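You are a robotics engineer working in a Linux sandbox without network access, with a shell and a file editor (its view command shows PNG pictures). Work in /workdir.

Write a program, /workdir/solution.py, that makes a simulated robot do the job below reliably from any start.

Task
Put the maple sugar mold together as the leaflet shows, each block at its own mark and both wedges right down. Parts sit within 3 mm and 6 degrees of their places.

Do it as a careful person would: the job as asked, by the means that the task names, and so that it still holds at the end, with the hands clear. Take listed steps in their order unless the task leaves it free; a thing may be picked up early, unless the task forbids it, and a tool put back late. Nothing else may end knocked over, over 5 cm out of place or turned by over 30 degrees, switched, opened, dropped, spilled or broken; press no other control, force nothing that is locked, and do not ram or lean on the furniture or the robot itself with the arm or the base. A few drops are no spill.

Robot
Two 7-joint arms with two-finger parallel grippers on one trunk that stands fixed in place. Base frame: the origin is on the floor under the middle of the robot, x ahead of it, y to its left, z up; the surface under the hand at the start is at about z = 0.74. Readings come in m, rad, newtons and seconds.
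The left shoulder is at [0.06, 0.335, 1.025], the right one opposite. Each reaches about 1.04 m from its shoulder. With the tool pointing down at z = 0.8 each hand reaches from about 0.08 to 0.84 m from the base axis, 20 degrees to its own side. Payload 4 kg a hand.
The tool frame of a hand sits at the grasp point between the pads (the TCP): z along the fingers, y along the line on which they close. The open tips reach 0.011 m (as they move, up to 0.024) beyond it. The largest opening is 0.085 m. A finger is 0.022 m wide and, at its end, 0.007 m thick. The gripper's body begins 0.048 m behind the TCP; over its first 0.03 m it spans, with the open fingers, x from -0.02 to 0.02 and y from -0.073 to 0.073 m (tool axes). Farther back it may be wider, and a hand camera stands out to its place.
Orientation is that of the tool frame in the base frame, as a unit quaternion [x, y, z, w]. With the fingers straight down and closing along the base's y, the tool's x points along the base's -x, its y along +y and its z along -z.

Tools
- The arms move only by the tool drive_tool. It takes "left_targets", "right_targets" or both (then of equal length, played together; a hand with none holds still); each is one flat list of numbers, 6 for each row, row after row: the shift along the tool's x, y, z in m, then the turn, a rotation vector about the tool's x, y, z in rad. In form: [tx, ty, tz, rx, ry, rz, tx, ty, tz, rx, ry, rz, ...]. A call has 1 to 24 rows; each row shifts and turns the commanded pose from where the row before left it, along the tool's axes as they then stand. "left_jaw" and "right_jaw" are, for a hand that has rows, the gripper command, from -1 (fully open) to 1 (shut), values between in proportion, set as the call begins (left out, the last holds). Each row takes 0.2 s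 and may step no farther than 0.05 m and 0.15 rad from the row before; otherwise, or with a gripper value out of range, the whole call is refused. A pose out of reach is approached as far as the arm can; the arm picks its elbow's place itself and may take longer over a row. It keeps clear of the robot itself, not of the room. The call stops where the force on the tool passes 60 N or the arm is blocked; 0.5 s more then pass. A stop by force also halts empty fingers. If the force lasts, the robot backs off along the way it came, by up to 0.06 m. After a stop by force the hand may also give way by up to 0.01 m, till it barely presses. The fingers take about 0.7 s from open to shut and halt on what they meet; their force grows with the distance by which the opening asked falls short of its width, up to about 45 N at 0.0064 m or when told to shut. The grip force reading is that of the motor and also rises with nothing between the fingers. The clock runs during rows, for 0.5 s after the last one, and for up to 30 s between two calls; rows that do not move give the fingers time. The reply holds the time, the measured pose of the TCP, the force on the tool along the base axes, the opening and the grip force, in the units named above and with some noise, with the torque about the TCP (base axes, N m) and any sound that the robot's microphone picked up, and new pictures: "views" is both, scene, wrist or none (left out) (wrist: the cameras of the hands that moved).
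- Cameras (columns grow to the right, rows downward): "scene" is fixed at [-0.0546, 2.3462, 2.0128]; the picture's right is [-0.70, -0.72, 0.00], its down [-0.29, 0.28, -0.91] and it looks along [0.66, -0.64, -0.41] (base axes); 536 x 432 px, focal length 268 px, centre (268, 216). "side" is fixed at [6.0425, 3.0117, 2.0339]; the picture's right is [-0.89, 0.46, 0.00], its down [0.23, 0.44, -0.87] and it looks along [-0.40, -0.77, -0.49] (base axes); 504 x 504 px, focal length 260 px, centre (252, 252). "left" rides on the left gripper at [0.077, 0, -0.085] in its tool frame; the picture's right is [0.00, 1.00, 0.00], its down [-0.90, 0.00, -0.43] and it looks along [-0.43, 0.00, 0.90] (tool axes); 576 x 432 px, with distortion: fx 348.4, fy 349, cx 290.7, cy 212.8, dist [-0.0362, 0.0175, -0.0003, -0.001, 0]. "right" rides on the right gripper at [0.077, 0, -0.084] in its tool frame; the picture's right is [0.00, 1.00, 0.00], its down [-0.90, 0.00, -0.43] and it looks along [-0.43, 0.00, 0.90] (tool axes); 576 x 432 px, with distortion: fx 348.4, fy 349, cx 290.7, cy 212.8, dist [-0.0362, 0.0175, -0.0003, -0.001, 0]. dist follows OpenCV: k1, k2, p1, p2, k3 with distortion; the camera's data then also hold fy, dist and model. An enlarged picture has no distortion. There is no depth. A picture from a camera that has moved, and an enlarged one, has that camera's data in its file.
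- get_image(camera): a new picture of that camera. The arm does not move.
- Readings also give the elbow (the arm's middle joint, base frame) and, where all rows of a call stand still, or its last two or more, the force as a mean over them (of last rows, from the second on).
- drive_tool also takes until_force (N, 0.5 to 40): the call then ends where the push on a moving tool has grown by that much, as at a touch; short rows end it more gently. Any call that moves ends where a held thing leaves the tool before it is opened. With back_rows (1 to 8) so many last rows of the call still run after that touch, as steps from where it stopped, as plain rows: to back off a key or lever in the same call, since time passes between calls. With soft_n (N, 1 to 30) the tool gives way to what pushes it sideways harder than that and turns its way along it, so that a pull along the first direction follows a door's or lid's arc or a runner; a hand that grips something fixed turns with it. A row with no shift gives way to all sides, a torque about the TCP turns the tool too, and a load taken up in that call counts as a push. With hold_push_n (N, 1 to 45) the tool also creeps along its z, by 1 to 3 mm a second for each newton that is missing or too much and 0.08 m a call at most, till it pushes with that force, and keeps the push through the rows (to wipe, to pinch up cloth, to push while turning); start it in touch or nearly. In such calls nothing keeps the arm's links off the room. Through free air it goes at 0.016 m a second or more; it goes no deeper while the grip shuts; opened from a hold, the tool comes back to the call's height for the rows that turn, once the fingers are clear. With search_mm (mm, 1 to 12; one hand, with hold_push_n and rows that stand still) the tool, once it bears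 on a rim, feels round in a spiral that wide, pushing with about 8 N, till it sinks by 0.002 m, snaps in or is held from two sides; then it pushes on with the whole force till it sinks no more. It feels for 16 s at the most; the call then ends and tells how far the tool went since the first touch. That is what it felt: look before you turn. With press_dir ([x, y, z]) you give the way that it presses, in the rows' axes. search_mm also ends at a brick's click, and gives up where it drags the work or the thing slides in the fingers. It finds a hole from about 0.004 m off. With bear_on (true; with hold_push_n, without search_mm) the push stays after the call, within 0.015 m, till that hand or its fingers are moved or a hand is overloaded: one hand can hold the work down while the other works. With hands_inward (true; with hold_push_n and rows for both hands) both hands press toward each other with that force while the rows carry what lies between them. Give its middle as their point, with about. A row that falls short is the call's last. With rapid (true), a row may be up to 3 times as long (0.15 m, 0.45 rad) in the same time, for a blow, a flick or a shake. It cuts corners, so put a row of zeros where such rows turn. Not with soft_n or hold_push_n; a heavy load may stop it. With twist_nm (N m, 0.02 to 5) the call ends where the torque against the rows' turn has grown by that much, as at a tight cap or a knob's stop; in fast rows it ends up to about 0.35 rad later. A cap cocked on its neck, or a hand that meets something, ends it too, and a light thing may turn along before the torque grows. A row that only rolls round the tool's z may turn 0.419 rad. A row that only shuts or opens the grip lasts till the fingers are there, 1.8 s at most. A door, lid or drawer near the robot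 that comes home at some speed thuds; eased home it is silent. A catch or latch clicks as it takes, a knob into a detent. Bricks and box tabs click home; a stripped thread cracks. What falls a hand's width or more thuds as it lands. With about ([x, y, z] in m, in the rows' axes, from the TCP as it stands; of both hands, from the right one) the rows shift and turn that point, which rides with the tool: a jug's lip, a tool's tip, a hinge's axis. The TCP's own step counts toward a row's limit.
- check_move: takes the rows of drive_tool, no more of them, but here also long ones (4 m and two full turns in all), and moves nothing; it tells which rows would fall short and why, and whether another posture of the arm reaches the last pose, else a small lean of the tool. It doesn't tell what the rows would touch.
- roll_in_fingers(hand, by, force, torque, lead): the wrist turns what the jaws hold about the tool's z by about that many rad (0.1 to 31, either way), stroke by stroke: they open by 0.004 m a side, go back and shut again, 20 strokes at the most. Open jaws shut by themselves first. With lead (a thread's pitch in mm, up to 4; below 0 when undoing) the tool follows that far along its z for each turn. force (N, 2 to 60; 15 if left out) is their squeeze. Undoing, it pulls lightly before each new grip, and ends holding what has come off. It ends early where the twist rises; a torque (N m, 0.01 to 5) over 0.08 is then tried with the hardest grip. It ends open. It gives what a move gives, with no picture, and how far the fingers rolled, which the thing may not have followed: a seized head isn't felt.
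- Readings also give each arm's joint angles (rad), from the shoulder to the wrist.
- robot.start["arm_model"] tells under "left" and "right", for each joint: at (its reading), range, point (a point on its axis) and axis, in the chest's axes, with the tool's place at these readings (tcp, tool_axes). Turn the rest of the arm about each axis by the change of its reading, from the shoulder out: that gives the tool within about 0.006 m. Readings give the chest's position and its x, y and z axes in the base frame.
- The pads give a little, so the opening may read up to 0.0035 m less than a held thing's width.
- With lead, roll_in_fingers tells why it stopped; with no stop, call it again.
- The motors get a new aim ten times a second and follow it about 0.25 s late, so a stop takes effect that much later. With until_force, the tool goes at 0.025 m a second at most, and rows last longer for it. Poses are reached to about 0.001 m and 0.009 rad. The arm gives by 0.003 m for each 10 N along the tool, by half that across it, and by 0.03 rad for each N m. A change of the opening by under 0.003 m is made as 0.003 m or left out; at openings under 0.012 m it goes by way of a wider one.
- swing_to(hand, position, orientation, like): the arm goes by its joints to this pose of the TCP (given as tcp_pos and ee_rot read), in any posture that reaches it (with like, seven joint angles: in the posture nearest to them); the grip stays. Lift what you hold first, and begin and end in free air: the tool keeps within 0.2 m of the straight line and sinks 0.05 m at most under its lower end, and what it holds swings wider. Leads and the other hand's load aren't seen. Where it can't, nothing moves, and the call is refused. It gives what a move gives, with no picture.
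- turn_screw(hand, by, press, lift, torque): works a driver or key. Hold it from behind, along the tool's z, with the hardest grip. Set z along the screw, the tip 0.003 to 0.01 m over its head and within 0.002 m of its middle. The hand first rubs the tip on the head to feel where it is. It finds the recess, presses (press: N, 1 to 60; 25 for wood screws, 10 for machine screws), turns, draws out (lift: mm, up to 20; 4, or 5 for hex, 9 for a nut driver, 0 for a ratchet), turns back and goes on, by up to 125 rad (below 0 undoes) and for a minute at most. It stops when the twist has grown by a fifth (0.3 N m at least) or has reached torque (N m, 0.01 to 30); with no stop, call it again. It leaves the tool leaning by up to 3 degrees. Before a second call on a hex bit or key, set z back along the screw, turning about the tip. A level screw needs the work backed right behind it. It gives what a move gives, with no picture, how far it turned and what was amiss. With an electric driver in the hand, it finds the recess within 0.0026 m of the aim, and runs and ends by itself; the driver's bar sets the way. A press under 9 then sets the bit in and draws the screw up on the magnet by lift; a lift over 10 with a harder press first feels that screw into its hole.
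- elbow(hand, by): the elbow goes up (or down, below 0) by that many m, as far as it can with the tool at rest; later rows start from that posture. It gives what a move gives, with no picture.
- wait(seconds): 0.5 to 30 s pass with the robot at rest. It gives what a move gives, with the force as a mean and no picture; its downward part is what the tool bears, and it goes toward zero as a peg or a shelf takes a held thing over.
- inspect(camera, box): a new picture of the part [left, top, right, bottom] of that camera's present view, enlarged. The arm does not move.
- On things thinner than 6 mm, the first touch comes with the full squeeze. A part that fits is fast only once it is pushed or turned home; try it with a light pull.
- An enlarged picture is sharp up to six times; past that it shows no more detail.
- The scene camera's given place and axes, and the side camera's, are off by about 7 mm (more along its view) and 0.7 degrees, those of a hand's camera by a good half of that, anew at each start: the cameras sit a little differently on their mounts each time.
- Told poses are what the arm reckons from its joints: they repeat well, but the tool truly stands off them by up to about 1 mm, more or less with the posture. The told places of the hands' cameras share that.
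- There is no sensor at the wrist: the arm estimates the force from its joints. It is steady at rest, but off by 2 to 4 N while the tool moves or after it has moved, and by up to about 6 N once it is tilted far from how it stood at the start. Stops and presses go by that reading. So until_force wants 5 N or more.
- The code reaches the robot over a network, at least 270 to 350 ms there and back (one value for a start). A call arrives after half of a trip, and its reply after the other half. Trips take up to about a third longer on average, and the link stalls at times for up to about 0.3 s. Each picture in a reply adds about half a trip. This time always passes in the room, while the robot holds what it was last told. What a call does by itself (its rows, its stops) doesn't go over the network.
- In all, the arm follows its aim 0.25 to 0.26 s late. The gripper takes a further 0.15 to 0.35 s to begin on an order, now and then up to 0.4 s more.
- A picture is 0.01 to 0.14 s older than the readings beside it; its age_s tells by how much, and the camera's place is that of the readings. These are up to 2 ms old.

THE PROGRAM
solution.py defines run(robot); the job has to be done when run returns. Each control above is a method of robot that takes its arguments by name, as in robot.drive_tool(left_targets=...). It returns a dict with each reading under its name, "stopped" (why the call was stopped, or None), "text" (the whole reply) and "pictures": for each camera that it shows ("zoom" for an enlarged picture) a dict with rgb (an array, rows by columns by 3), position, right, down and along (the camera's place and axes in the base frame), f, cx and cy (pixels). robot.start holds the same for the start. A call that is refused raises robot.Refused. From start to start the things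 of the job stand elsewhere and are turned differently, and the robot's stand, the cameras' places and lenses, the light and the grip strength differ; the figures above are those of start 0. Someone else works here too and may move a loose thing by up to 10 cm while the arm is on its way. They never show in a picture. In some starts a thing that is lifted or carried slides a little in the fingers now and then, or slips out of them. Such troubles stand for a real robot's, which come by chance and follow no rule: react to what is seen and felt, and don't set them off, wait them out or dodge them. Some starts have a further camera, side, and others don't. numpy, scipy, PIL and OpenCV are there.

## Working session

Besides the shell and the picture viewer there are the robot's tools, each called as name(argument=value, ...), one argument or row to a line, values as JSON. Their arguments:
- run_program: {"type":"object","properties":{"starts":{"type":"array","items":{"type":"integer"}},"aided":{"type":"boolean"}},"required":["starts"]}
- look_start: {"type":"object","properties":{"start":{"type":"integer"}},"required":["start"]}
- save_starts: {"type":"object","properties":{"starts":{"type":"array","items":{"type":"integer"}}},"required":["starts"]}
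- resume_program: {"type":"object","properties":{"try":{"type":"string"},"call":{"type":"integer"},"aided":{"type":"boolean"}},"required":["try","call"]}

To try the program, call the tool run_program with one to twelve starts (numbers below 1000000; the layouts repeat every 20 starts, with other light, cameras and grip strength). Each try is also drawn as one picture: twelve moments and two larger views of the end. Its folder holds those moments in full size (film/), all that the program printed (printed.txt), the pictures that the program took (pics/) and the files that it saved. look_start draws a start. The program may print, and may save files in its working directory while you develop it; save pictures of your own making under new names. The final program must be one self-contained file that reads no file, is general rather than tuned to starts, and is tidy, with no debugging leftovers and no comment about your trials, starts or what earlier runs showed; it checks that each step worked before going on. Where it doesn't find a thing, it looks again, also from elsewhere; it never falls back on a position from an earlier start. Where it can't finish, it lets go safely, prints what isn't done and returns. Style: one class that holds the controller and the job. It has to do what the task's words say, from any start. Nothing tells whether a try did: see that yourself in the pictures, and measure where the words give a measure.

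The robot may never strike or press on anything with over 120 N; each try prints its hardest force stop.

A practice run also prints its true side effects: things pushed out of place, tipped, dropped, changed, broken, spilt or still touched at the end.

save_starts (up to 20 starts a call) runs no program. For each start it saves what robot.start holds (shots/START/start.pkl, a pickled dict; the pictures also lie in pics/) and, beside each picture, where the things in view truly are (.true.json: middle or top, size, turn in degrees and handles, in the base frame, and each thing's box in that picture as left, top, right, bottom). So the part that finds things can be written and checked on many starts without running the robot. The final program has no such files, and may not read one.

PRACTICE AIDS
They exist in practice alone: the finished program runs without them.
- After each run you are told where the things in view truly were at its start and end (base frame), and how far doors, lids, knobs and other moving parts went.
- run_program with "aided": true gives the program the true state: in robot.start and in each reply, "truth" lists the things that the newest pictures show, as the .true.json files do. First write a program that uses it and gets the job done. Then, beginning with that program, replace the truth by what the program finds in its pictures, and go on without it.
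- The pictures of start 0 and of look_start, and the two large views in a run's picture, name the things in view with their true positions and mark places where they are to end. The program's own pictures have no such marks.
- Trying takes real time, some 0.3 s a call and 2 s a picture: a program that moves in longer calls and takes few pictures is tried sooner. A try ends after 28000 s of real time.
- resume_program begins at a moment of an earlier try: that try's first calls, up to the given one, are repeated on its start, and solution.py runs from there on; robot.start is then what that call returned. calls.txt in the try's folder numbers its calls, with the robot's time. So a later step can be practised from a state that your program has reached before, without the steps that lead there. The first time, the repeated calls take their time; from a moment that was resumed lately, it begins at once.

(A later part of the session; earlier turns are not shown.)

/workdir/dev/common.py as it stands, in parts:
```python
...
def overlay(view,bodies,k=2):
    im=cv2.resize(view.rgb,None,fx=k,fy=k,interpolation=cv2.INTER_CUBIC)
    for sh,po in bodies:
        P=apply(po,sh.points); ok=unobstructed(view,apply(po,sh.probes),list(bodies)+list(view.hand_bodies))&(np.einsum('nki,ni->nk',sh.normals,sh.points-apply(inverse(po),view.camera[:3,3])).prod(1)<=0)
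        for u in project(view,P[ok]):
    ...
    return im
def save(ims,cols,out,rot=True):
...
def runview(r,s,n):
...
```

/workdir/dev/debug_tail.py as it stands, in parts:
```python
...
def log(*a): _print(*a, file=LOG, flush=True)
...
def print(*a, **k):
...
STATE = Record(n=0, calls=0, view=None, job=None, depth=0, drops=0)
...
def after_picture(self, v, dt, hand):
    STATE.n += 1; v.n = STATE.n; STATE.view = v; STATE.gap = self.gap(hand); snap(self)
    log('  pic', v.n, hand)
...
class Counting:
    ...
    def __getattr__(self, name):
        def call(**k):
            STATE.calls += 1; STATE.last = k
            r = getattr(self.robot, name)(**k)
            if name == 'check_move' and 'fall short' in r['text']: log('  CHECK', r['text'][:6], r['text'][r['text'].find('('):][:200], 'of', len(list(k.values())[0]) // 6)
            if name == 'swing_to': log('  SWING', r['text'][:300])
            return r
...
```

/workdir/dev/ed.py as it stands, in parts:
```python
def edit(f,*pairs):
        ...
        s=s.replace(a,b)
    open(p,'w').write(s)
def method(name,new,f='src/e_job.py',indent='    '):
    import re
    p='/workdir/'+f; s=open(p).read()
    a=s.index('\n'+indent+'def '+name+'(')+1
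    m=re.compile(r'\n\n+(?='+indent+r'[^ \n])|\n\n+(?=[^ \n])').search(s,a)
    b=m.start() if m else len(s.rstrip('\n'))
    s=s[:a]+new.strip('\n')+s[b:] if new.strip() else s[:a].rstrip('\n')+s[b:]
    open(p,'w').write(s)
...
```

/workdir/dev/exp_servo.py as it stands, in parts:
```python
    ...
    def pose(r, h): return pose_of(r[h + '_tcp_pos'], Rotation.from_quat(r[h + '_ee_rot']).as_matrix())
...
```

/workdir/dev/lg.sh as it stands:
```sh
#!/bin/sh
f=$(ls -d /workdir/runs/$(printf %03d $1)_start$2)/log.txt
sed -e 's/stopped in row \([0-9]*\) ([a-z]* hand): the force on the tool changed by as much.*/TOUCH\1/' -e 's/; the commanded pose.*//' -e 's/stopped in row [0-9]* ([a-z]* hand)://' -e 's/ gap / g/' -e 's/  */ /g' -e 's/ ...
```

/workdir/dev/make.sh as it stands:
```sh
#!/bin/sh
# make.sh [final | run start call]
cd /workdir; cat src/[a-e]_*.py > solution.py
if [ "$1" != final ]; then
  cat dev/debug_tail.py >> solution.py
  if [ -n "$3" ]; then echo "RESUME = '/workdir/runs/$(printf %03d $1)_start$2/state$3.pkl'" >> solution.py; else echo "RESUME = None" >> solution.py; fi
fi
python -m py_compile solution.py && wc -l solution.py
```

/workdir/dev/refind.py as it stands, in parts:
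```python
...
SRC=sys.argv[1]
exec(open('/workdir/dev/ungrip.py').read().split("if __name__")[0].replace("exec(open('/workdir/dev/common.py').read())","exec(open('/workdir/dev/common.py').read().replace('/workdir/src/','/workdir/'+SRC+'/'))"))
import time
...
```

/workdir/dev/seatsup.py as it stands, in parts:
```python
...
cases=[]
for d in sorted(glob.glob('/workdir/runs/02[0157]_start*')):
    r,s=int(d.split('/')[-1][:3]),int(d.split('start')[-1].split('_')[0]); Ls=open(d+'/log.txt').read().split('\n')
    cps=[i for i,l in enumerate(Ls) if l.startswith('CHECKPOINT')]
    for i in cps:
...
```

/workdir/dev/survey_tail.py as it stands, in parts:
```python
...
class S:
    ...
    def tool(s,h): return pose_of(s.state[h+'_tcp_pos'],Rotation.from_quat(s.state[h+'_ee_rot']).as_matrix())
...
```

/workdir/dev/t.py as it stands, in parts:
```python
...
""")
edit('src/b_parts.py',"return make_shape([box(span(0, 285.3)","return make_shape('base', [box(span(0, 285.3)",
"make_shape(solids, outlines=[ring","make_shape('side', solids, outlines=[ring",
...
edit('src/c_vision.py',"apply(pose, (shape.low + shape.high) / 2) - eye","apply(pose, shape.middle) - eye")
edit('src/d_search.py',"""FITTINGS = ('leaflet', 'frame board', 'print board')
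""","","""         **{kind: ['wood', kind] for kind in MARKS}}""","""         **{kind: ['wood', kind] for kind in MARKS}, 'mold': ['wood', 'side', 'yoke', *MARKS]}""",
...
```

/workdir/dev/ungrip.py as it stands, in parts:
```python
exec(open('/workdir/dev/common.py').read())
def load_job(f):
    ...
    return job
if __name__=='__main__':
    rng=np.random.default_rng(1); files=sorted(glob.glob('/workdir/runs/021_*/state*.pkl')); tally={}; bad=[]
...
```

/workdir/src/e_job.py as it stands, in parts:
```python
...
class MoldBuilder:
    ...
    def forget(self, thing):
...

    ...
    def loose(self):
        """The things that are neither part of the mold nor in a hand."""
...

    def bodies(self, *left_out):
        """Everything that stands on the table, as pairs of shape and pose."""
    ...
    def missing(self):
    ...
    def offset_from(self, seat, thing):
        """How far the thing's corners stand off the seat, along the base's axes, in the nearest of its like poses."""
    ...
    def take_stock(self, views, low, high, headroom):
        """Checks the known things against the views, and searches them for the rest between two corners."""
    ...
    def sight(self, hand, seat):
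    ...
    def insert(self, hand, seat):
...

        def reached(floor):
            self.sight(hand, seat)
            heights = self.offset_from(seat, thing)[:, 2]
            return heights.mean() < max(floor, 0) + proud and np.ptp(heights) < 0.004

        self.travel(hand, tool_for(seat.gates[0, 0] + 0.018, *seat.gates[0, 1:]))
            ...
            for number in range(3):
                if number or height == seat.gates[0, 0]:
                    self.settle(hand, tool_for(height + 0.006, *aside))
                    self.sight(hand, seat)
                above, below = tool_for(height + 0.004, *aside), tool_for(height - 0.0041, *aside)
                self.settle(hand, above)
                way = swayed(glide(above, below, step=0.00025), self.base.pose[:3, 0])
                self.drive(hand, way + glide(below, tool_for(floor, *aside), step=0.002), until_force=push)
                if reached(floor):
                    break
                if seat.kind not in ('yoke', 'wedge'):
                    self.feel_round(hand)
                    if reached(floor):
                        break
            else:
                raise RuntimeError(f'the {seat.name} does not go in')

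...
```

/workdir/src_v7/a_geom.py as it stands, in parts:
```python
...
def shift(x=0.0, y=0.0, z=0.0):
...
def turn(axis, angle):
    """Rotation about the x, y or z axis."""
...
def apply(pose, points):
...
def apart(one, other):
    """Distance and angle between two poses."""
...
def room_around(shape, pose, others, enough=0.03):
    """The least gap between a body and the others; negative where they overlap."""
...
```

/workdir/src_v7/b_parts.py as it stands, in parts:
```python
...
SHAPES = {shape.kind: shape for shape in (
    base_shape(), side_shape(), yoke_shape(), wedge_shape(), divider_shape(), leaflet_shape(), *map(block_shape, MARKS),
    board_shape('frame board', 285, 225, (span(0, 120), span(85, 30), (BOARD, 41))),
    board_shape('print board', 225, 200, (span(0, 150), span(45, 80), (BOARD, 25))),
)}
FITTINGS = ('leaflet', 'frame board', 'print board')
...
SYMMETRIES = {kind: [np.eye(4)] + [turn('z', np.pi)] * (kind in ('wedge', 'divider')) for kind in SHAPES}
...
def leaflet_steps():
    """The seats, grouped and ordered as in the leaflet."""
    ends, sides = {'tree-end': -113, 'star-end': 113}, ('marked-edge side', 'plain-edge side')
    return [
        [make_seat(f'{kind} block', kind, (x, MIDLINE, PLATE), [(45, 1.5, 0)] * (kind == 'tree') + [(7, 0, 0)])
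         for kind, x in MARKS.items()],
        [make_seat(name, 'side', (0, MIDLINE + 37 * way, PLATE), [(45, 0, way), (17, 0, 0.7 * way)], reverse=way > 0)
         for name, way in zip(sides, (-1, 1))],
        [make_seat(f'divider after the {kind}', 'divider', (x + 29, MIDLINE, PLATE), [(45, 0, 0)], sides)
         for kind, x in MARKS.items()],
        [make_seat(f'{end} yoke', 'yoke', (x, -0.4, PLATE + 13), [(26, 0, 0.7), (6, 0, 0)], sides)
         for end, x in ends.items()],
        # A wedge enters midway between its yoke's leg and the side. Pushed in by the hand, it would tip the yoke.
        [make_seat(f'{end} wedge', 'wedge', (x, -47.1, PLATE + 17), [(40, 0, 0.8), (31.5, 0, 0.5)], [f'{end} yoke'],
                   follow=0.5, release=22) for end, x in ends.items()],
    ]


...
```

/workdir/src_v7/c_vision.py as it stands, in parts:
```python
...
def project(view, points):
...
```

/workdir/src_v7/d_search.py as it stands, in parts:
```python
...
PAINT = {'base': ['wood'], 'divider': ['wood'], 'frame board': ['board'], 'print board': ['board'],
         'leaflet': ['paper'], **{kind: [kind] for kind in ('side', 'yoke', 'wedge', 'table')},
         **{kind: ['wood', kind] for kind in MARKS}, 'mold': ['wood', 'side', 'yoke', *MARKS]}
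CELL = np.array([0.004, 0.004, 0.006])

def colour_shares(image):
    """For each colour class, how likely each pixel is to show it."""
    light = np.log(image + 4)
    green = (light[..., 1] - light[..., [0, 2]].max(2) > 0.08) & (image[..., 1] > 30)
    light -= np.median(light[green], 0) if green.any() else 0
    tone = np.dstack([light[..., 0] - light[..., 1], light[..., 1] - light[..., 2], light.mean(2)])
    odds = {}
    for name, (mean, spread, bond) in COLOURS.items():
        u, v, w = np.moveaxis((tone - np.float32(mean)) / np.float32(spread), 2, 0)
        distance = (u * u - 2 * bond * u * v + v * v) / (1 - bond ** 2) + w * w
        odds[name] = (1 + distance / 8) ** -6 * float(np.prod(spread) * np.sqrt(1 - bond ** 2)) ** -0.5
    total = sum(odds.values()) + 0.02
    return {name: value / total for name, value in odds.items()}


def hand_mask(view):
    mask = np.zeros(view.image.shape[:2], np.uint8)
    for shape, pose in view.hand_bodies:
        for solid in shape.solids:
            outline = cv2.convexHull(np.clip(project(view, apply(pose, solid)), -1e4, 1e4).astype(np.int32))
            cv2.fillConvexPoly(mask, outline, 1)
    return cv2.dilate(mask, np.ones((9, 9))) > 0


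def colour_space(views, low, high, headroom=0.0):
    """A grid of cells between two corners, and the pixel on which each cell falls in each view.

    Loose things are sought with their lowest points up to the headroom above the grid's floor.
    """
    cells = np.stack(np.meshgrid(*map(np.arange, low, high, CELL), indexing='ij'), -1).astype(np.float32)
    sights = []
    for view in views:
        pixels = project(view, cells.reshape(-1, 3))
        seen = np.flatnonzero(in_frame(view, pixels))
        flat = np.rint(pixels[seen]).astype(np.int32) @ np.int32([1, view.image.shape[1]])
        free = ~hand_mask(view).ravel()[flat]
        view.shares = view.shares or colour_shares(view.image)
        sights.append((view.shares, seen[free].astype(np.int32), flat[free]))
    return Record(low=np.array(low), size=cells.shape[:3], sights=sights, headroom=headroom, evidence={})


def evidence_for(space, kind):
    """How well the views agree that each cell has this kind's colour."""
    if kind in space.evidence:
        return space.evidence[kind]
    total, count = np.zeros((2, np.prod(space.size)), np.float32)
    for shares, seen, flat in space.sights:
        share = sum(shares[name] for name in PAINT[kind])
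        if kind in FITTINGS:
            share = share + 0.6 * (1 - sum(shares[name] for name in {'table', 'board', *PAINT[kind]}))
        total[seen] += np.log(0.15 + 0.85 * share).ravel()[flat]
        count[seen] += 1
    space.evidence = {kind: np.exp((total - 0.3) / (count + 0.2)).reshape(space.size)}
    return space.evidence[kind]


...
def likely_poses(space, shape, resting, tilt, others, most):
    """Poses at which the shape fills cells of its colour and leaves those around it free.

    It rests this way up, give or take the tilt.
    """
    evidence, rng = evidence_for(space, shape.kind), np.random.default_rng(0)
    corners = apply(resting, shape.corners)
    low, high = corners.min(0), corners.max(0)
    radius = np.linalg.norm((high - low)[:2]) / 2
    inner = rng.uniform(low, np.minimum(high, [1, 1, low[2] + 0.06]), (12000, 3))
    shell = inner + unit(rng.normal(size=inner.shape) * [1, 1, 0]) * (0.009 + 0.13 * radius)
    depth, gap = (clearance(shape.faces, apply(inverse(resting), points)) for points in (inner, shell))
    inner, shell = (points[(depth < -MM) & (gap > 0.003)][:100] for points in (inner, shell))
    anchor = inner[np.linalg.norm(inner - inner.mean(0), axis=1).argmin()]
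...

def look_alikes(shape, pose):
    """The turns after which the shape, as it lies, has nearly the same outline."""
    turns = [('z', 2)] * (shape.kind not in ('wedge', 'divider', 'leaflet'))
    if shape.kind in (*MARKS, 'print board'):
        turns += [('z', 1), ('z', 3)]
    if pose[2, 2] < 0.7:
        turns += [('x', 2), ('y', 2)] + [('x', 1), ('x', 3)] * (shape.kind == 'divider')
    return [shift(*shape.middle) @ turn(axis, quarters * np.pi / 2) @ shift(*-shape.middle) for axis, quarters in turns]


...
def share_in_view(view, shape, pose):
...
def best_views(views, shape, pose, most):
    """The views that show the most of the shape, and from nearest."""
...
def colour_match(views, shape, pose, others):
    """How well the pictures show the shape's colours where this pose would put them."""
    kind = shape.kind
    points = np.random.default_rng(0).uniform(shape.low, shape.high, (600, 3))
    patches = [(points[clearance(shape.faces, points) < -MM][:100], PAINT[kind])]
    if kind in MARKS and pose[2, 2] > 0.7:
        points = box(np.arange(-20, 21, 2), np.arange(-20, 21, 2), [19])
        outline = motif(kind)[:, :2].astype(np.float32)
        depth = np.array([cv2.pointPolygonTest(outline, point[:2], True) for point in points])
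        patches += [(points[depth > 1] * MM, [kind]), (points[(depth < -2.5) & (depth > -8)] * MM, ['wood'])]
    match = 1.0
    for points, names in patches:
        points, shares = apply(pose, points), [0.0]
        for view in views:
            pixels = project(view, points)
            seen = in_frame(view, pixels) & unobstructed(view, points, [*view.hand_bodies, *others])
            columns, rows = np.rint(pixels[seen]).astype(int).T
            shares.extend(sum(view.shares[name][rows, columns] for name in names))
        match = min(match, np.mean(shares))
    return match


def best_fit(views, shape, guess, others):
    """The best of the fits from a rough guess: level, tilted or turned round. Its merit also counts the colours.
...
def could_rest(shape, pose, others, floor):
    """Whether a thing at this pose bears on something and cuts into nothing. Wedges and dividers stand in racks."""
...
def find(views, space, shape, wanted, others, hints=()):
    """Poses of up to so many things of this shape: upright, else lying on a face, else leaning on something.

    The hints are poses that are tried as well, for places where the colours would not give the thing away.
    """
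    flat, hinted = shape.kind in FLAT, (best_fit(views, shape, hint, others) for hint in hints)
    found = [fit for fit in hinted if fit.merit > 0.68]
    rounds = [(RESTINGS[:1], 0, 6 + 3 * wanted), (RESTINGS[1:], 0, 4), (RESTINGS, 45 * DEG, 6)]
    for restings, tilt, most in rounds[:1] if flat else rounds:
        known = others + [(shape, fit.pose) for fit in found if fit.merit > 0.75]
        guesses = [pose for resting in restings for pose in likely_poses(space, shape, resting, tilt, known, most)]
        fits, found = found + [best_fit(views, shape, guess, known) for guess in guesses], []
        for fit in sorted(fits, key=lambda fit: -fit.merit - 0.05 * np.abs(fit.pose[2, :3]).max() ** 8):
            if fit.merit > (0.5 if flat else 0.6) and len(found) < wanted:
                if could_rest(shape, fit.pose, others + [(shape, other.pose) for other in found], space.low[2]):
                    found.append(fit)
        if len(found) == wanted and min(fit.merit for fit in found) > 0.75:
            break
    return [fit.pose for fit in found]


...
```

View /workdir/pics/t.jpg

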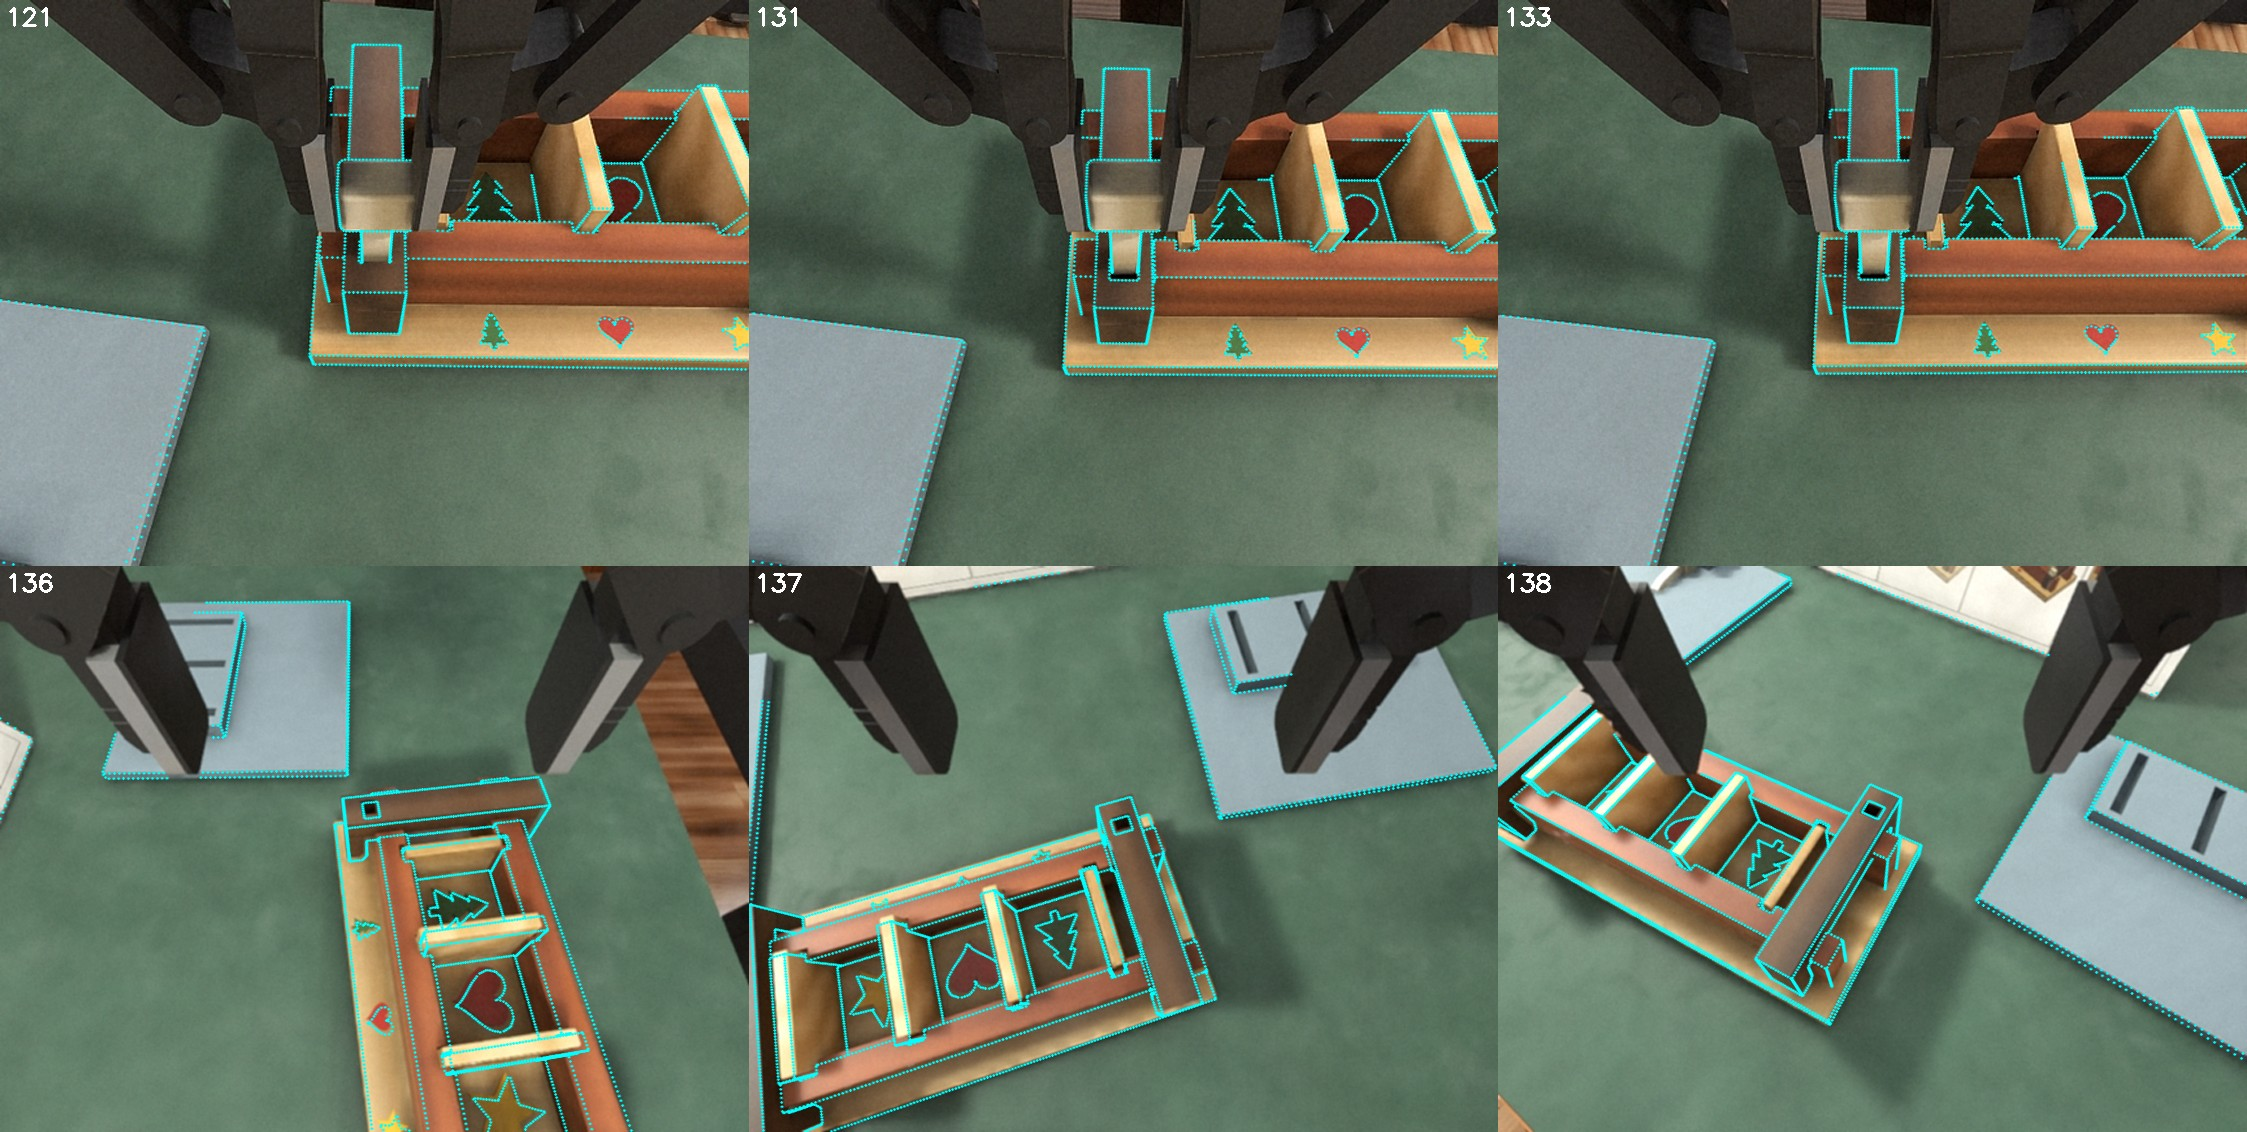

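```bash
cd /workdir && cat > dev/w124.py <<'E'
exec(open('/workdir/dev/ungrip.py').read().split("if __name__")[0])
job=load_job('/workdir/runs/030_start124/state692.pkl'); sh=SHAPES['wedge']; t=[t for t in job.loose() if t.kind=='wedge'][0]; g0=t.pose; job.forget(t); B=job.bodies()
def show(V,f): print('%.2f %.2f'%(f.merit,f.support),f.count,'col %.2f'%colour_match(best_views(V,sh,f.pose,4),sh,f.pose,B),apply(f.pose,sh.middle)*1e3,f.pose[:3,2],'room %.1f'%(1e3*room_around(sh,f.pose,B)),could_rest(sh,f.pose,B,.742))
ims=[]
for ns in (range(136,139),range(139,149),range(139,161),range(164,174)):
  V=[runview(30,124,n) for n in ns]; space=colour_space(V,(.2,-.72,job.table+.002),(1.05,.72,job.table+.13),.06); ev=evidence_for(space,'wedge')
  pts=apply(g0,np.array([[0,0,z] for z in (.01,.02,.03,.04,.05)])); print(ns,np.round([share_in_view(v,sh,g0) for v in V],1),'\n ev',ev[tuple(np.rint((pts-space.low)/CELL).astype(int).T)],'cells',(ev>.45).sum()); show(V,best_fit(V,sh,g0,B))
  if len(ns)==10 and not ims:
    for v in best_views(V,sh,g0,4):
      u=np.rint(project(v,pts)).astype(int); k=4; c,r=np.clip(u[2],45,(531,387)); ims.append(overlay(v,[(sh,g0)],k)[(r-45)*k:(r+45)*k,(c-45)*k:(c+45)*k])
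      for c,r in u[[2,4]]:
        if 0<=r<432 and 0<=c<576: print('  ',v.rgb[r,c],{k:round(float(s[r,c]),2) for k,s in v.shares.items() if s[r,c]>.05})
save(ims,4,'/workdir/pics/t.jpg')
E
python dev/w124.py
```

```text
range(136, 139) [0. 0. 0.] 
 ev [0.22 0.22 0.22 0.22 0.22] cells 2407
-0.00 0.00 0 col 0.00 [710.03 364.85 757.98] [0.99 0.07 0.09] room 1.3 True
range(139, 149) [0.  1.  0.  0.  0.  1.  0.1 0.  0.  1. ] 
 ev [0.33 0.5  0.38 0.39 0.42] cells 9750
0.61 0.74 621 col 0.42 [710.03 365.02 757.46] [0.99 0.07 0.09] room 0.8 True
   [255 254 253] {'paper': 0.52, 'wedge': 0.4}
   [255 255 255] {'board': 0.06, 'paper': 0.41, 'wedge': 0.47}
   [255 255 247] {'paper': 0.87, 'wedge': 0.12}
   [255 255 252] {'paper': 0.63, 'wedge': 0.31}
   [255 255 252] {'paper': 0.6, 'wedge': 0.35}
   [253 250 251] {'board': 0.06, 'paper': 0.39, 'wedge': 0.48}
range(139, 161) [0.  1.  0.  0.  0.  1.  0.1 0.  0.  1.  0.  0.  0.  0.  0.  0.  0.4 1.  0.9 0.  0.  1. ] 
 ev [0.32 0.4  0.38 0.47 0.38] cells 5897
0.69 0.83 796 col 0.43 [710.24 365.   756.65] [0.99 0.07 0.09] room -0.1 True
range(164, 174) [0.  0.8 0.  0.  0.  1.  0.  0.  0.  1. ] 
 ev [0.26 0.41 0.27 0.43 0.35] cells 7940
0.59 0.74 555 col 0.38 [710.73 365.39 756.78] [0.99 0.08 0.09] room 0.0 True
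```

View /workdir/pics/t.jpg

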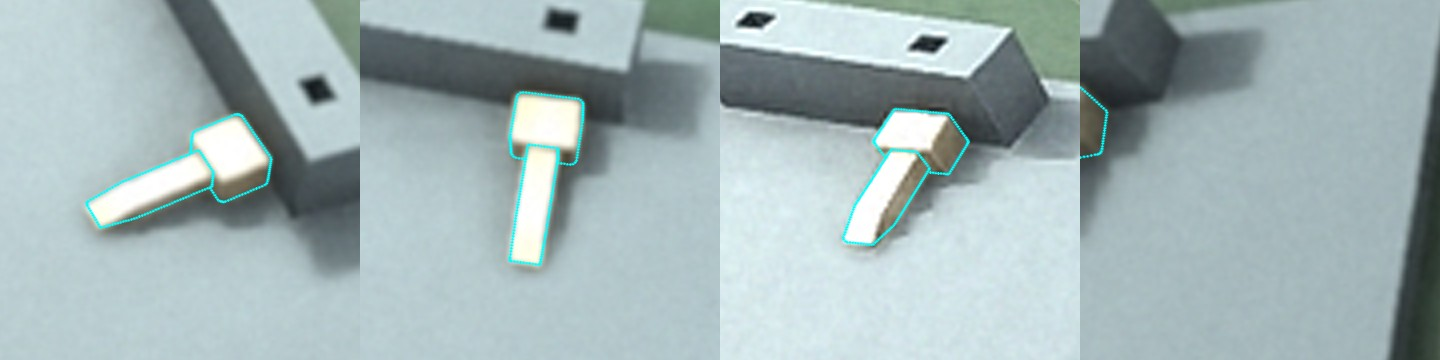

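```bash
cd /workdir && cat dev/ed.py | head -30; python - <<'E'
def sub(f,*pairs):
    s=open(f).read()
    for a,b in zip(pairs[::2],pairs[1::2]):
        assert s.count(a)==1,(s.count(a),a); s=s.replace(a,b)
    open(f,'w').write(s)
sub('src/d_search.py',
"""         'leaflet': ['paper'], **{kind: [kind] for kind in ('side', 'yoke', 'wedge', 'table')},
""","""         'leaflet': ['paper'], 'wedge': ['wedge', 'paper'], **{kind: [kind] for kind in ('side', 'yoke', 'table')},
""",
'''def hand_mask(view):
    mask = np.zeros(view.image.shape[:2], np.uint8)
    for shape, pose in view.hand_bodies:
''','''def covered(view, bodies):
    """Which pixels of the flattened picture the bodies cover, with a margin."""
    mask = np.zeros(view.image.shape[:2], np.uint8)
    for shape, pose in bodies:
''',
"    return cv2.dilate(mask, np.ones((9, 9))) > 0","    return cv2.dilate(mask, np.ones((9, 9))).ravel() > 0",
"free = ~hand_mask(view).ravel()[flat]","free = ~covered(view, view.hand_bodies)[flat]",
"sights.append((view.shares, seen","sights.append((view, seen",
'''def evidence_for(space, kind):
    """How well the views agree that each cell has this kind's colour."""
''','''def evidence_for(space, kind, others=()):
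    """How well the views agree that each cell has this kind's colour. What the leaflet shows does not count."""
''',
'''    for shares, seen, flat in space.sights:
        share = sum(shares[name] for name in PAINT[kind])
        if kind in FITTINGS:
            share = share + 0.6 * (1 - sum(shares[name] for name in {'table', 'board', *PAINT[kind]}))
        total[seen] += np.log(0.15 + 0.85 * share).ravel()[flat]
        count[seen] += 1
''','''    for view, seen, flat in space.sights:
        share = sum(view.shares[name] for name in PAINT[kind])
        if kind in FITTINGS:
            share = share + 0.6 * (1 - sum(view.shares[name] for name in {'table', 'board', *PAINT[kind]}))
        counted = ~covered(view, [body for body in others if body[0].kind == 'leaflet'])[flat]
        total[seen] += counted * np.log(0.15 + 0.85 * share).ravel()[flat]
        count[seen] += counted
''',
"evidence, rng = evidence_for(space, shape.kind), np","evidence, rng = evidence_for(space, shape.kind, others), np",
'''def look_alikes(shape, pose):''','''def turn_about_middle(shape, axis, angle):
    return shift(*shape.middle) @ turn(axis, angle) @ shift(*-shape.middle)


def look_alikes(shape, pose):''',
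"    return [shift(*shape.middle) @ turn(axis, quarters * np.pi / 2) @ shift(*-shape.middle) for axis, quarters in turns]",
"    return [turn_about_middle(shape, axis, quarters * np.pi / 2) for axis, quarters in turns]",
'''        fits, found = found + [best_fit(views, shape, guess, known) for guess in guesses], []
''','''        fits = sorted((best_fit(views, shape, guess, known) for guess in guesses), key=lambda fit: -fit.merit)
        near_misses = [fit for fit in fits[:2] if tilt and 0.55 < fit.merit < 0.8]
        fits += [best_fit(views, shape, fit.pose @ turn_about_middle(shape, axis, angle), known)
                 for fit in near_misses for axis in 'xyz' for angle in (-0.3, 0.3)]
        fits, found = found + fits, []
''')
sub('src/e_job.py',
'''        def reached(floor):
            self.sight(hand, seat)
            heights = self.offset_from(seat, thing)[:, 2]
            return heights.mean() < max(floor, 0) + proud and np.ptp(heights) < 0.004
''','''        def passed(gate, floor):
            self.sight(hand, seat)
            heights = self.offset_from(seat, thing)[:, 2]
            limit = min(floor + 0.005, (floor + gate) / 2) if floor > 0 else proud
            return heights.mean() < limit and np.ptp(heights) < 0.004
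''',
'''                if reached(floor):
                    break
                if seat''','''                if passed(height, floor):
                    break
                if seat''',
"                    if reached(floor):","                    if passed(height, floor):")
sub('src/b_parts.py',"(31.5, 0, 0.5)","(30, 0, 0.5)")
sub('dev/debug_tail.py',"STATE.n += 1; v.n = STATE.n;","v.n = STATE.n;",
"STATE.calls += 1; STATE.last = k","STATE.calls += 1; STATE.last = k; STATE.n += name == 'inspect'",
"log('  SWING', r['text'][:300])","log('  SWING')")
E
cat > dev/refind2.py <<'E'
import sys
SRC=sys.argv[1]
exec(open('/workdir/dev/ungrip.py').read().split("if __name__")[0].replace("exec(open('/workdir/dev/common.py').read())","exec(open('/workdir/dev/common.py').read().replace('/workdir/src/','/workdir/'+SRC+'/'))"))
import time
from multiprocessing import Pool
cases=[(116,514,range(101,104)),(116,514,range(104,114)),(116,514,range(104,126)),(116,627,range(126,129)),(116,741,range(151,154)),(116,741,range(155,158)),(116,741,range(180,183)),(116,741,range(230,233)),(116,741,range(259,262)),(124,692,range(139,149)),(124,692,range(139,161)),(124,692,range(164,174))]
def one(c):
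    s,cp,ns=c; job=load_job('/workdir/runs/030_start%d/state%d.pkl'%(s,cp)); t0=time.process_time()
    for t in job.loose():
        if t.kind=='wedge': job.forget(t)
    V=[runview(30,s,n) for n in ns]; p=np.array([.53,.14])
    job.take_stock(V,p-.22,p+.22,.07) if len(V)==3 else job.take_stock(V,(.2,-.72),(1.05,.72),.06)
    return ' '.join(map(str,(c,job.missing(),[(apply(t.pose,t.shape.middle)*1e3,t.pose[:3,2]) for t in job.loose() if t.kind=='wedge'],'%.0fs'%(time.process_time()-t0))))
if __name__=='__main__':
    cv2.setNumThreads(1)
    with Pool(2) as P_:
        for l in P_.imap(one,cases): print(l.replace('array',''),flush=True)
E
OMP_NUM_THREADS=1 timeout 550 python dev/refind2.py src
```

```text
def edit(f,*pairs):
    p='/workdir/'+f; s=open(p).read()
    for a,b in zip(pairs[::2],pairs[1::2]):
        assert s.count(a)==1,(s.count(a),a)
        s=s.replace(a,b)
    open(p,'w').write(s)
def method(name,new,f='src/e_job.py',indent='    '):
    import re
    p='/workdir/'+f; s=open(p).read()
    a=s.index('\n'+indent+'def '+name+'(')+1
    m=re.compile(r'\n\n+(?='+indent+r'[^ \n])|\n\n+(?=[^ \n])').search(s,a)
    b=m.start() if m else len(s.rstrip('\n'))
    s=s[:a]+new.strip('\n')+s[b:] if new.strip() else s[:a].rstrip('\n')+s[b:]
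    open(p,'w').write(s)
def function(f,name,new): method(name,new,f,'')
(116, 514, range(101, 104)) {} [(([531.25, 131.59, 763.01]), ([-0.26, -0.93,  0.28]))] 23s
(116, 514, range(104, 114)) {} [(([529.96, 131.2 , 764.54]), ([-0.29, -0.88,  0.38]))] 30s
(116, 514, range(104, 126)) {'wedge': 1} [] 22s
(116, 627, range(126, 129)) {} [(([529.13, 147.85, 790.16]), ([-0.28, -0.39,  0.88]))] 2s
(116, 741, range(151, 154)) {} [(([531.3 , 133.48, 767.56]), ([-0.23, -0.97,  0.05]))] 7s
(116, 741, range(155, 158)) {} [(([531.45, 131.7 , 764.41]), ([-0.25, -0.9 ,  0.37]))] 24s
(116, 741, range(180, 183)) {} [(([530.62, 139.35, 776.81]), ([-0.2 , -0.98, -0.1 ]))] 6s
(116, 741, range(230, 233)) {} [(([531.4 , 131.75, 764.47]), ([-0.28, -0.72,  0.63]))] 17s
(116, 741, range(259, 262)) {} [(([531.14, 134.95, 768.34]), ([-0.3 , -0.7 ,  0.65]))] 23s
(124, 692, range(139, 149)) {} [(([710.55, 365.26, 757.14]), ([0.99, 0.08, 0.07]))] 12s
(124, 692, range(139, 161)) {} [(([710.32, 364.97, 756.73]), ([1.  , 0.07, 0.07]))] 15s
(124, 692, range(164, 174)) {} [(([642.7 ,  43.7 , 769.67]), ([-0.,  0.,  1.]))] 8s
```

```bash
cd /workdir && cat > dev/first.py <<'E'
import sys
SRC=sys.argv[1]
exec(open('/workdir/dev/ungrip.py').read().split("if __name__")[0].replace("exec(open('/workdir/dev/common.py').read())","exec(open('/workdir/dev/common.py').read().replace('/workdir/src/','/workdir/'+SRC+'/'))"))
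import time
from multiprocessing import Pool
cases=[]
for d in sorted(glob.glob('/workdir/runs/02[0157]_start*')+glob.glob('/workdir/runs/030_start*')):
    r,s=int(d.split('/')[-1][:3]),int(d.split('start')[-1].split('_')[0]); Ls=open(d+'/log.txt').read().split('\n'); ns=[]
    if not Ls[0].startswith('CHECKPOINT 0'): continue
    for m in Ls:
        if m.startswith('STOCK'): first=m; break
        if m.startswith('  pic'): ns.append(int(m.split()[1]))
    cp=[int(l.split()[1]) for l in Ls if l.startswith('CHECKPOINT')][1]
    cases.append((d,r,s,cp,ns,first))
def one(c):
    d,r,s,cp,ns,first=c; job=load_job(d+'/state%d.pkl'%cp); old=job.loose(); t0=time.process_time()
    V=[runview(r,s,n) for n in ns]
    for v in V: v.camera=v.tool@job.mount[v.hand]
    job.things=[job.base]; job.take_stock(V,(.2,-.72),(1.05,.72),.02); bad=[]
    for t in job.loose():
        e=[max(apart(o.pose,t.pose@S)/np.array([.004,.1])) for o in old if o.kind==t.kind for S in SYMMETRIES[t.kind]]
        if not e or min(e)>1: bad.append((t.kind,(apply(t.pose,t.shape.middle)*1e3).round().tolist(),e and round(min(e),1)))
    return ' '.join(map(str,(r,s,job.missing() or '',bad or '','was '+first.split('missing')[1].split('lost')[0] if '{}' not in first else '','%.0fs'%(time.process_time()-t0))))
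if __name__=='__main__':
    cv2.setNumThreads(1)
    with Pool(2) as P_:
        for l in P_.imap(one,cases): print(l,flush=True)
E
OMP_NUM_THREADS=1 timeout 570 python dev/first.py src | tr -s ' ' | tr '\n' ';'
```

```text
20 1 28s;20 10 25s;20 16 [('wedge', [660.0, 334.0, 782.0], np.float64(17.5))] 26s;20 17 [('leaflet', [838.0, -127.0, 876.0], np.float64(31.4))] 26s;20 22 32s;20 4 29s;20 5 28s;20 6 53s;21 28 29s;multiprocessing.pool.RemoteTraceback: 
"""
Traceback (most recent call last):
  File "/workdir/dev/first.py", line 19, in one
    job.things=[job.base]; job.take_stock(V,(.2,-.72),(1.05,.72),.02); bad=[]
                           ~~~~~~~~~~~~~~^^^^^^^^^^^^^^^^^^^^^^^^^^^^
  File "<string>", line 1257, in take_stock
  File "<string>", line 931, in base
  File "<string>", line 931, in <genexpr>
AttributeError: 'NoneType' object has no attribute 'kind'
"""

The above exception was the direct cause of the following exception:

Traceback (most recent call last):
  File "/workdir/dev/first.py", line 27, in <module>
    for l in P_.imap(one,cases): print(l,flush=True)
             ~~~~~~~^^^^^^^^^^^
AttributeError: 'NoneType' object has no attribute 'kind'
```

```bash
cd /workdir && sed -i "s/    V=\[runview(r,s,n) for n in ns\]/    if not job.base: return '%d %d no base'%(r,s)\n    V=[runview(r,s,n) for n in ns]/; s/e and round(min(e),1)))/[Rotation.from_matrix(o.pose[:3,:3]).as_euler('ZYX',True).round().tolist() for o in [t]+old if o.kind==t.kind]))/; s/if not e or min(e)>1:/if (not e or min(e)>1) and t.kind!='leaflet':/" dev/first.py && (OMP_NUM_THREADS=1 python dev/first.py src > /tmp/first.txt 2>&1 &) ; sleep 570; tr -s ' ' < /tmp/first.txt | tr '\n' ';'
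```

```text
20 1 33s;20 10 27s;20 16 [('wedge', [660.0, 334.0, 782.0], [[-90.0, 0.0, -0.0], [-90.0, -0.0, 0.0], [-28.0, -5.0, -138.0]])] 30s;20 17 29s;20 22 34s;20 4 31s;20 5 29s;20 6 55s;21 28 30s;21 29 no base;21 33 27s;21 34 31s;21 35 28s;21 36 27s;21 38 27s;21 39 26s;21 42 [('yoke', [693.0, 76.0, 751.0], [[-50.0, 89.0, -27.0], [-43.0, -0.0, -5.0], [124.0, -90.0, 33.0]])] 31s;25 100 29s;25 101 29s;25 103 28s;25 105 27s;25 106 30s;25 107 26s;27 108 27s;27 109 {'leaflet': 1} [('wedge', [901.0, 191.0, 783.0], [[28.0, -79.0, 163.0], [86.0, 0.0, -0.0], [-95.0, -1.0, -2.0]])] was {'leaflet': 1} 43s;27 111 26s;27 112 29s;27 113 27s;27 114 29s;27 115 30s;27 118 29s;30 116 29s;30 117 28s;30 119 29s;30 120 32s;
```

```bash
cd /workdir && tail -2 /tmp/first.txt && python - <<'E'
exec(open('dev/ed.py').read())
edit('src/d_search.py',
"""         'leaflet': ['paper'], 'wedge': ['wedge', 'paper'], **{kind: [kind] for kind in ('side', 'yoke', 'table')},
""","""         'leaflet': ['paper'], **{kind: [kind] for kind in ('side', 'yoke', 'wedge', 'table')},
""",
'''def colour_shares(image):''','''def paint_of(kind, others):
    """A kind's colour classes. In bright light a wedge looks like paper, which counts once the leaflet is known."""
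    return PAINT[kind] + ['paper'] * (kind == 'wedge' and any(shape.kind == 'leaflet' for shape, _ in others))


def colour_shares(image):''',
"        share = sum(view.shares[name] for name in PAINT[kind])","        share = sum(view.shares[name] for name in paint_of(kind, others))",
"[:100], PAINT[kind])]","[:100], paint_of(kind, others))]")
E
sed -i 's/^def one(c):/if len(sys.argv)>2: cases=[c for c in cases if str(c[2]) in sys.argv[2:]]\ndef one(c):/' dev/first.py
OMP_NUM_THREADS=1 timeout 200 python dev/first.py src 109 16 42 122; OMP_NUM_THREADS=1 timeout 350 python dev/refind2.py src | cut -c1-140
```

```text
30 122    36s
30 124    32s
20 16  [('wedge', [660.0, 334.0, 782.0], [[-90.0, 0.0, -0.0], [-90.0, -0.0, 0.0], [-28.0, -5.0, -138.0]])]  32s
21 42  [('yoke', [693.0, 76.0, 751.0], [[-50.0, 89.0, -27.0], [-43.0, -0.0, -5.0], [124.0, -90.0, 33.0]])]  36s
27 109 {'leaflet': 1} [('wedge', [764.0, 337.0, 773.0], [[-91.0, 0.0, 0.0], [86.0, 0.0, -0.0], [-95.0, -1.0, -2.0]])] was  {'leaflet': 1}  32s
30 122    37s
(116, 514, range(101, 104)) {} [(([531.25, 131.59, 763.01]), ([-0.26, -0.93,  0.28]))] 27s
(116, 514, range(104, 114)) {} [(([529.96, 131.2 , 764.54]), ([-0.29, -0.88,  0.38]))] 33s
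(116, 514, range(104, 126)) {'wedge': 1} [] 24s
(116, 627, range(126, 129)) {} [(([529.13, 147.85, 790.16]), ([-0.28, -0.39,  0.88]))] 2s
(116, 741, range(151, 154)) {} [(([531.3 , 133.48, 767.56]), ([-0.23, -0.97,  0.05]))] 7s
(116, 741, range(155, 158)) {} [(([531.45, 131.7 , 764.41]), ([-0.25, -0.9 ,  0.37]))] 25s
(116, 741, range(180, 183)) {} [(([530.62, 139.35, 776.81]), ([-0.2 , -0.98, -0.1 ]))] 7s
(116, 741, range(230, 233)) {} [(([531.4 , 131.75, 764.47]), ([-0.28, -0.72,  0.63]))] 18s
(116, 741, range(259, 262)) {} [(([531.14, 134.95, 768.34]), ([-0.3 , -0.7 ,  0.65]))] 24s
(124, 692, range(139, 149)) {} [(([710.55, 365.26, 757.14]), ([0.99, 0.08, 0.07]))] 13s
(124, 692, range(139, 161)) {} [(([710.32, 364.97, 756.73]), ([1.  , 0.07, 0.07]))] 16s
(124, 692, range(164, 174)) {} [(([642.7 ,  43.7 , 769.67]), ([-0.,  0.,  1.]))] 8s
```

```bash
cd /workdir && dev/make.sh 30 116 514
```

```text
1990 solution.py
```

resume_program(
  try="runs/030_start116",
  call=514,
)

```text
start 116: the program ran to its end; ended at 1232 s after 233 calls; force stops 0; side effects: none; picture: runs/031_start116/film.png
truly, at the start (base frame, m): mold base middle [0.519, -0.013, 0.771], turned -97.0 degrees; tree block middle [0.477, -0.397, 0.76], turned 5.0 degrees; heart block middle [0.469, -0.203, 0.76], turned 88.0 degrees; star block middle [0.453, -0.295, 0.758], turned -153.0 degrees; divider middle [0.61, -0.245, 0.783], turned -90.0 degrees; divider middle [0.61, -0.305, 0.783], turned -90.0 degrees; divider middle [0.61, -0.365, 0.783], turned -90.0 degrees; mold side middle [0.485, 0.3, 0.773], turned -90.0 degrees; yoke middle [0.676, 0.438, 0.768], turned 14.0 degrees; wedge middle [0.66, 0.335, 0.781], turned -90.0 degrees; mold side middle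 [0.537, 0.3, 0.773], turned 90.0 degrees; yoke middle [0.665, 0.171, 0.768], turned 173.0 degrees; wedge middle [0.66, 0.265, 0.781], turned -90.0 degrees; mold frame board middle [0.575, 0.3, 0.76], turned -90.0 degrees; mold print board middle [0.565, -0.305, 0.752], turned -90.0 degrees
truly, at the end (base frame, m): mold base middle [0.518, -0.011, 0.771], turned -97.0 degrees; tree block middle [0.529, 0.047, 0.767], turned -97.0 degrees; heart block middle [0.522, -0.011, 0.767], turned -97.0 degrees; star block middle [0.515, -0.068, 0.767], turned -97.0 degrees; divider middle [0.51, -0.097, 0.788], turned -97.0 degrees; divider middle [0.518, -0.039, 0.788], turned -97.0 degrees; divider middle [0.525, 0.018, 0.788], turned -97.0 degrees; mold side middle [0.484, -0.006, 0.78], turned -97.0 degrees; yoke middle [0.531, 0.102, 0.793], turned -98.0 degrees; wedge middle [0.457, -0.116, 0.804], turned -97.0 degrees; mold side middle [0.558, -0.015, 0.78], turned 83.0 degrees; yoke middle [0.504, -0.122, 0.793], turned -98.0 degrees; wedge middle [0.485, 0.108, 0.804], turned -97.0 degrees; mold print board middle [0.565, -0.305, 0.752], turned -90.0 degrees; mold frame board middle [0.575, 0.3, 0.76], turned -90.0 degrees; battery charger middle [0.46, 0.78, 0.89], turned 90.0 degrees
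Setback: the tree-end yoke is out of its seat.
The mold is put together.
seated 12 t 1231.5 cpu 52 rail 0.35 edge 0.61
```

```bash
cd /workdir && dev/lg.sh 31 116 | grep -vE '^ pic|^ at |CHECK |^ ->| q \[' | awk '/HAND_OVER/{f=1} f' | cut -c1-135 | sed -n 14,62p; dev/lg.sh 31 116 | grep -E '^ pic|SAID' | tr '\n' ' ' | sed 's/pic //g; s/left/l/g; s/right/r/g'
```

```text
CHOOSE wedge left ['tree-end wedge'] cost 0.55 tip [-1.66 0.02 48.79] dir [0.28 -0.02 -0.96] w 14 [24.] lean [16.] of 2 0.0s
 see wedge 0.91 146 n1 [0.25 -0.11 -0.55 -1.12 -0.38 -0.95]
SAID Setback: the tree-end yoke is out of its seat.
CHECKPOINT 606
RECOVER
 drive t993 r 3 err [-0.37 0.6 0.37 -0.19 0.11 0.2 ] F [1.9 -1.8 1.4] g84.9 
 check ree-end yoke 0.42 1164 [0.5 1.2 2. ] [0.7 1.6 3. ]
 STRAY tree-end yoke
STOCK 6s missing {} lost False table 0.7398
 + yoke [534.15 107.66 795.97] [-97. 18. -0.] 
CHECKPOINT 622
CHOOSE none of 0 0.0s
PASS 0.0s none
PUT_DOWN
CHOOSE wedge left [] cost 2.32 tip [2.5 0.2 49.3] dir [-0.3 0. -0.95] w 14 [26.] lean [17.] of 162 0.1s
 drive t1029 l 9 err [0.49 -0.72 6.38 -0. 0.03 -0.07] F [-1. 0.4 2.6] g14.1 uf7 TOUCH9
 drive t1030 l 1 err [0. 0. -0.1 -0. 0. -0. ] F [-0.9 0.2 2.1] g26.1 
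 drive t1032 l 5 err [-0.19 0.37 0.32 -0.16 -0.01 -0. ] F [0. 1.8 3.3] g26.1 
CHECKPOINT 630
RECOVER
 drive t1039 l 2 err [-0.77 0.06 -0.49 -0.06 -0.23 -0.12] F [0.4 0.7 1. ] g85.2 
STOCK 3s missing {} lost False table 0.7398
CHECKPOINT 644
CHOOSE yoke left ['tree-end yoke'] cost 3.08 tip [0. 6. 38.5] dir [0. -0. -1.] w 22 [44. 32.] lean [18. 0.] of 800 3.2s
 see yoke 0.96 301 n3 [-0.61 0.5 -1.66 0.33 -0.67 -0.1 ]
 drive t1074 l 4 err [0.35 0.7 -0.29 -0.27 0.14 0.13] F [0.9 0.6 0.7] g44.4 
 see yoke 0.95 300 n1 [0.27 0.07 0.48 -0.01 0. -0.01]
 drive t1077 l 1 err [0.19 0.31 -0.28 0.18 -0.11 0.11] F [0.7 0.8 1. ] g44.4 
 drive t1079 l 8 err [-0.08 0.12 -0.45 0.18 -0. 0.13] F [-2.2 -1.3 2.7] g44.4 uf9 
 drive t1081 l 1 err [-0.16 0.2 0.34 0.15 -0. 0.11] F [-1.4 -1.3 2.4] g21.9 
 drive t1082 l 5 err [-0.53 -0.14 0.47 -0. -0.11 0.06] F [-1.6 -0.6 2.9] g21.9 
 see yoke 0.91 284 n1 [0.03 -0.32 0.14 0.23 -0. 0.05]
CHECKPOINT 659
CHOOSE yoke left ['tree-end yoke'] cost 0.05 tip [-0.3 5.68 38.44] dir [0. -0. -1.] w 22 [32.] lean [0.] of 1 0.0s
 drive t1087 l 5 err [-0.37 -0.06 0.01 -0.06 0.25 -0. ] F [-0.5 1.7 1.9] g21.9 
 see yoke 0.92 284 n1 [-0.19 -0.12 -0.18 -0.1 0.16 -0.07]
 see base 0.84 980 n3 [-0.12 -0.04 -0.51 0.02 0.1 0.05] side 0.91 163 side 0.86 152
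 offset [-0.15 -0.07 43.74] [0.08 0.26 44.59]
 drive t1090 l 2 err [-0.01 -0.44 -0.17 -0.18 -0.14 -0.21] F [-0.2 1.7 2.6] g21.9 
 see yoke 0.91 284 n1 [-0.06 -0.08 -0.1 -0.15 0.09 0.06]
 see base 0.83 903 n3 [0.14 -0.21 0.13 0.01 -0.04 0.06] side 0.89 130 side 0.90 147
 offset [0.05 0.66 31.68] [0.33 0.68 31.81]
 drive t1094 l 1 err [-0.32 -0.09 0.34 -0.35 -0.01 -0. ] F [0. 0.6 3.4] g21.9 
 drive t1099 l 24 err [0.19 -0.07 1.43 0.1 -0.27 -0. ] F [-1.3 0.6 1.4] g21.9 uf10 
 drive t1103 l 15 err [-0.11 -0.1 1.64 0.1 -0.16 -0. ] F [-0.5 3. 1.2] g21.9 uf10 
 see yoke 0.89 284 n1 [0.04 -0.11 0.07 -0.14 -0.03 0.04]
 see base 0.80 763 n3 [-0.06 -0.06 -0.08 -0.04 -0.03 0.1 ] side 0.83 67 side 0.93 135
 offset [-0.17 1.07 11.52] [0.11 1.22 11.87]
 drive t1106 l 1 err [0.13 0.12 0.71 0.02 -0.16 -0.04] F [-1.7 3.4 0.8] g21.9 
 101 l  102 l  103 l  104 r  105 r  106 r  107 r  108 l  109 l  110 l  111 l SAID Setback: the tree-end yoke is out of its seat.  112 r  113 r  114 r  115 l  116 l  117 l  118 l  119 l  120 l  121 l  122 l  123 l  124 l  125 l  126 l  127 l  128 l  129 l  130 l  131 l  132 l  133 l  134 l  135 r  136 r  137 r SAID The mold is put together. SAID seated 12 t 1231.5 cpu 52 rail 0.35 edge 0.61 
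```

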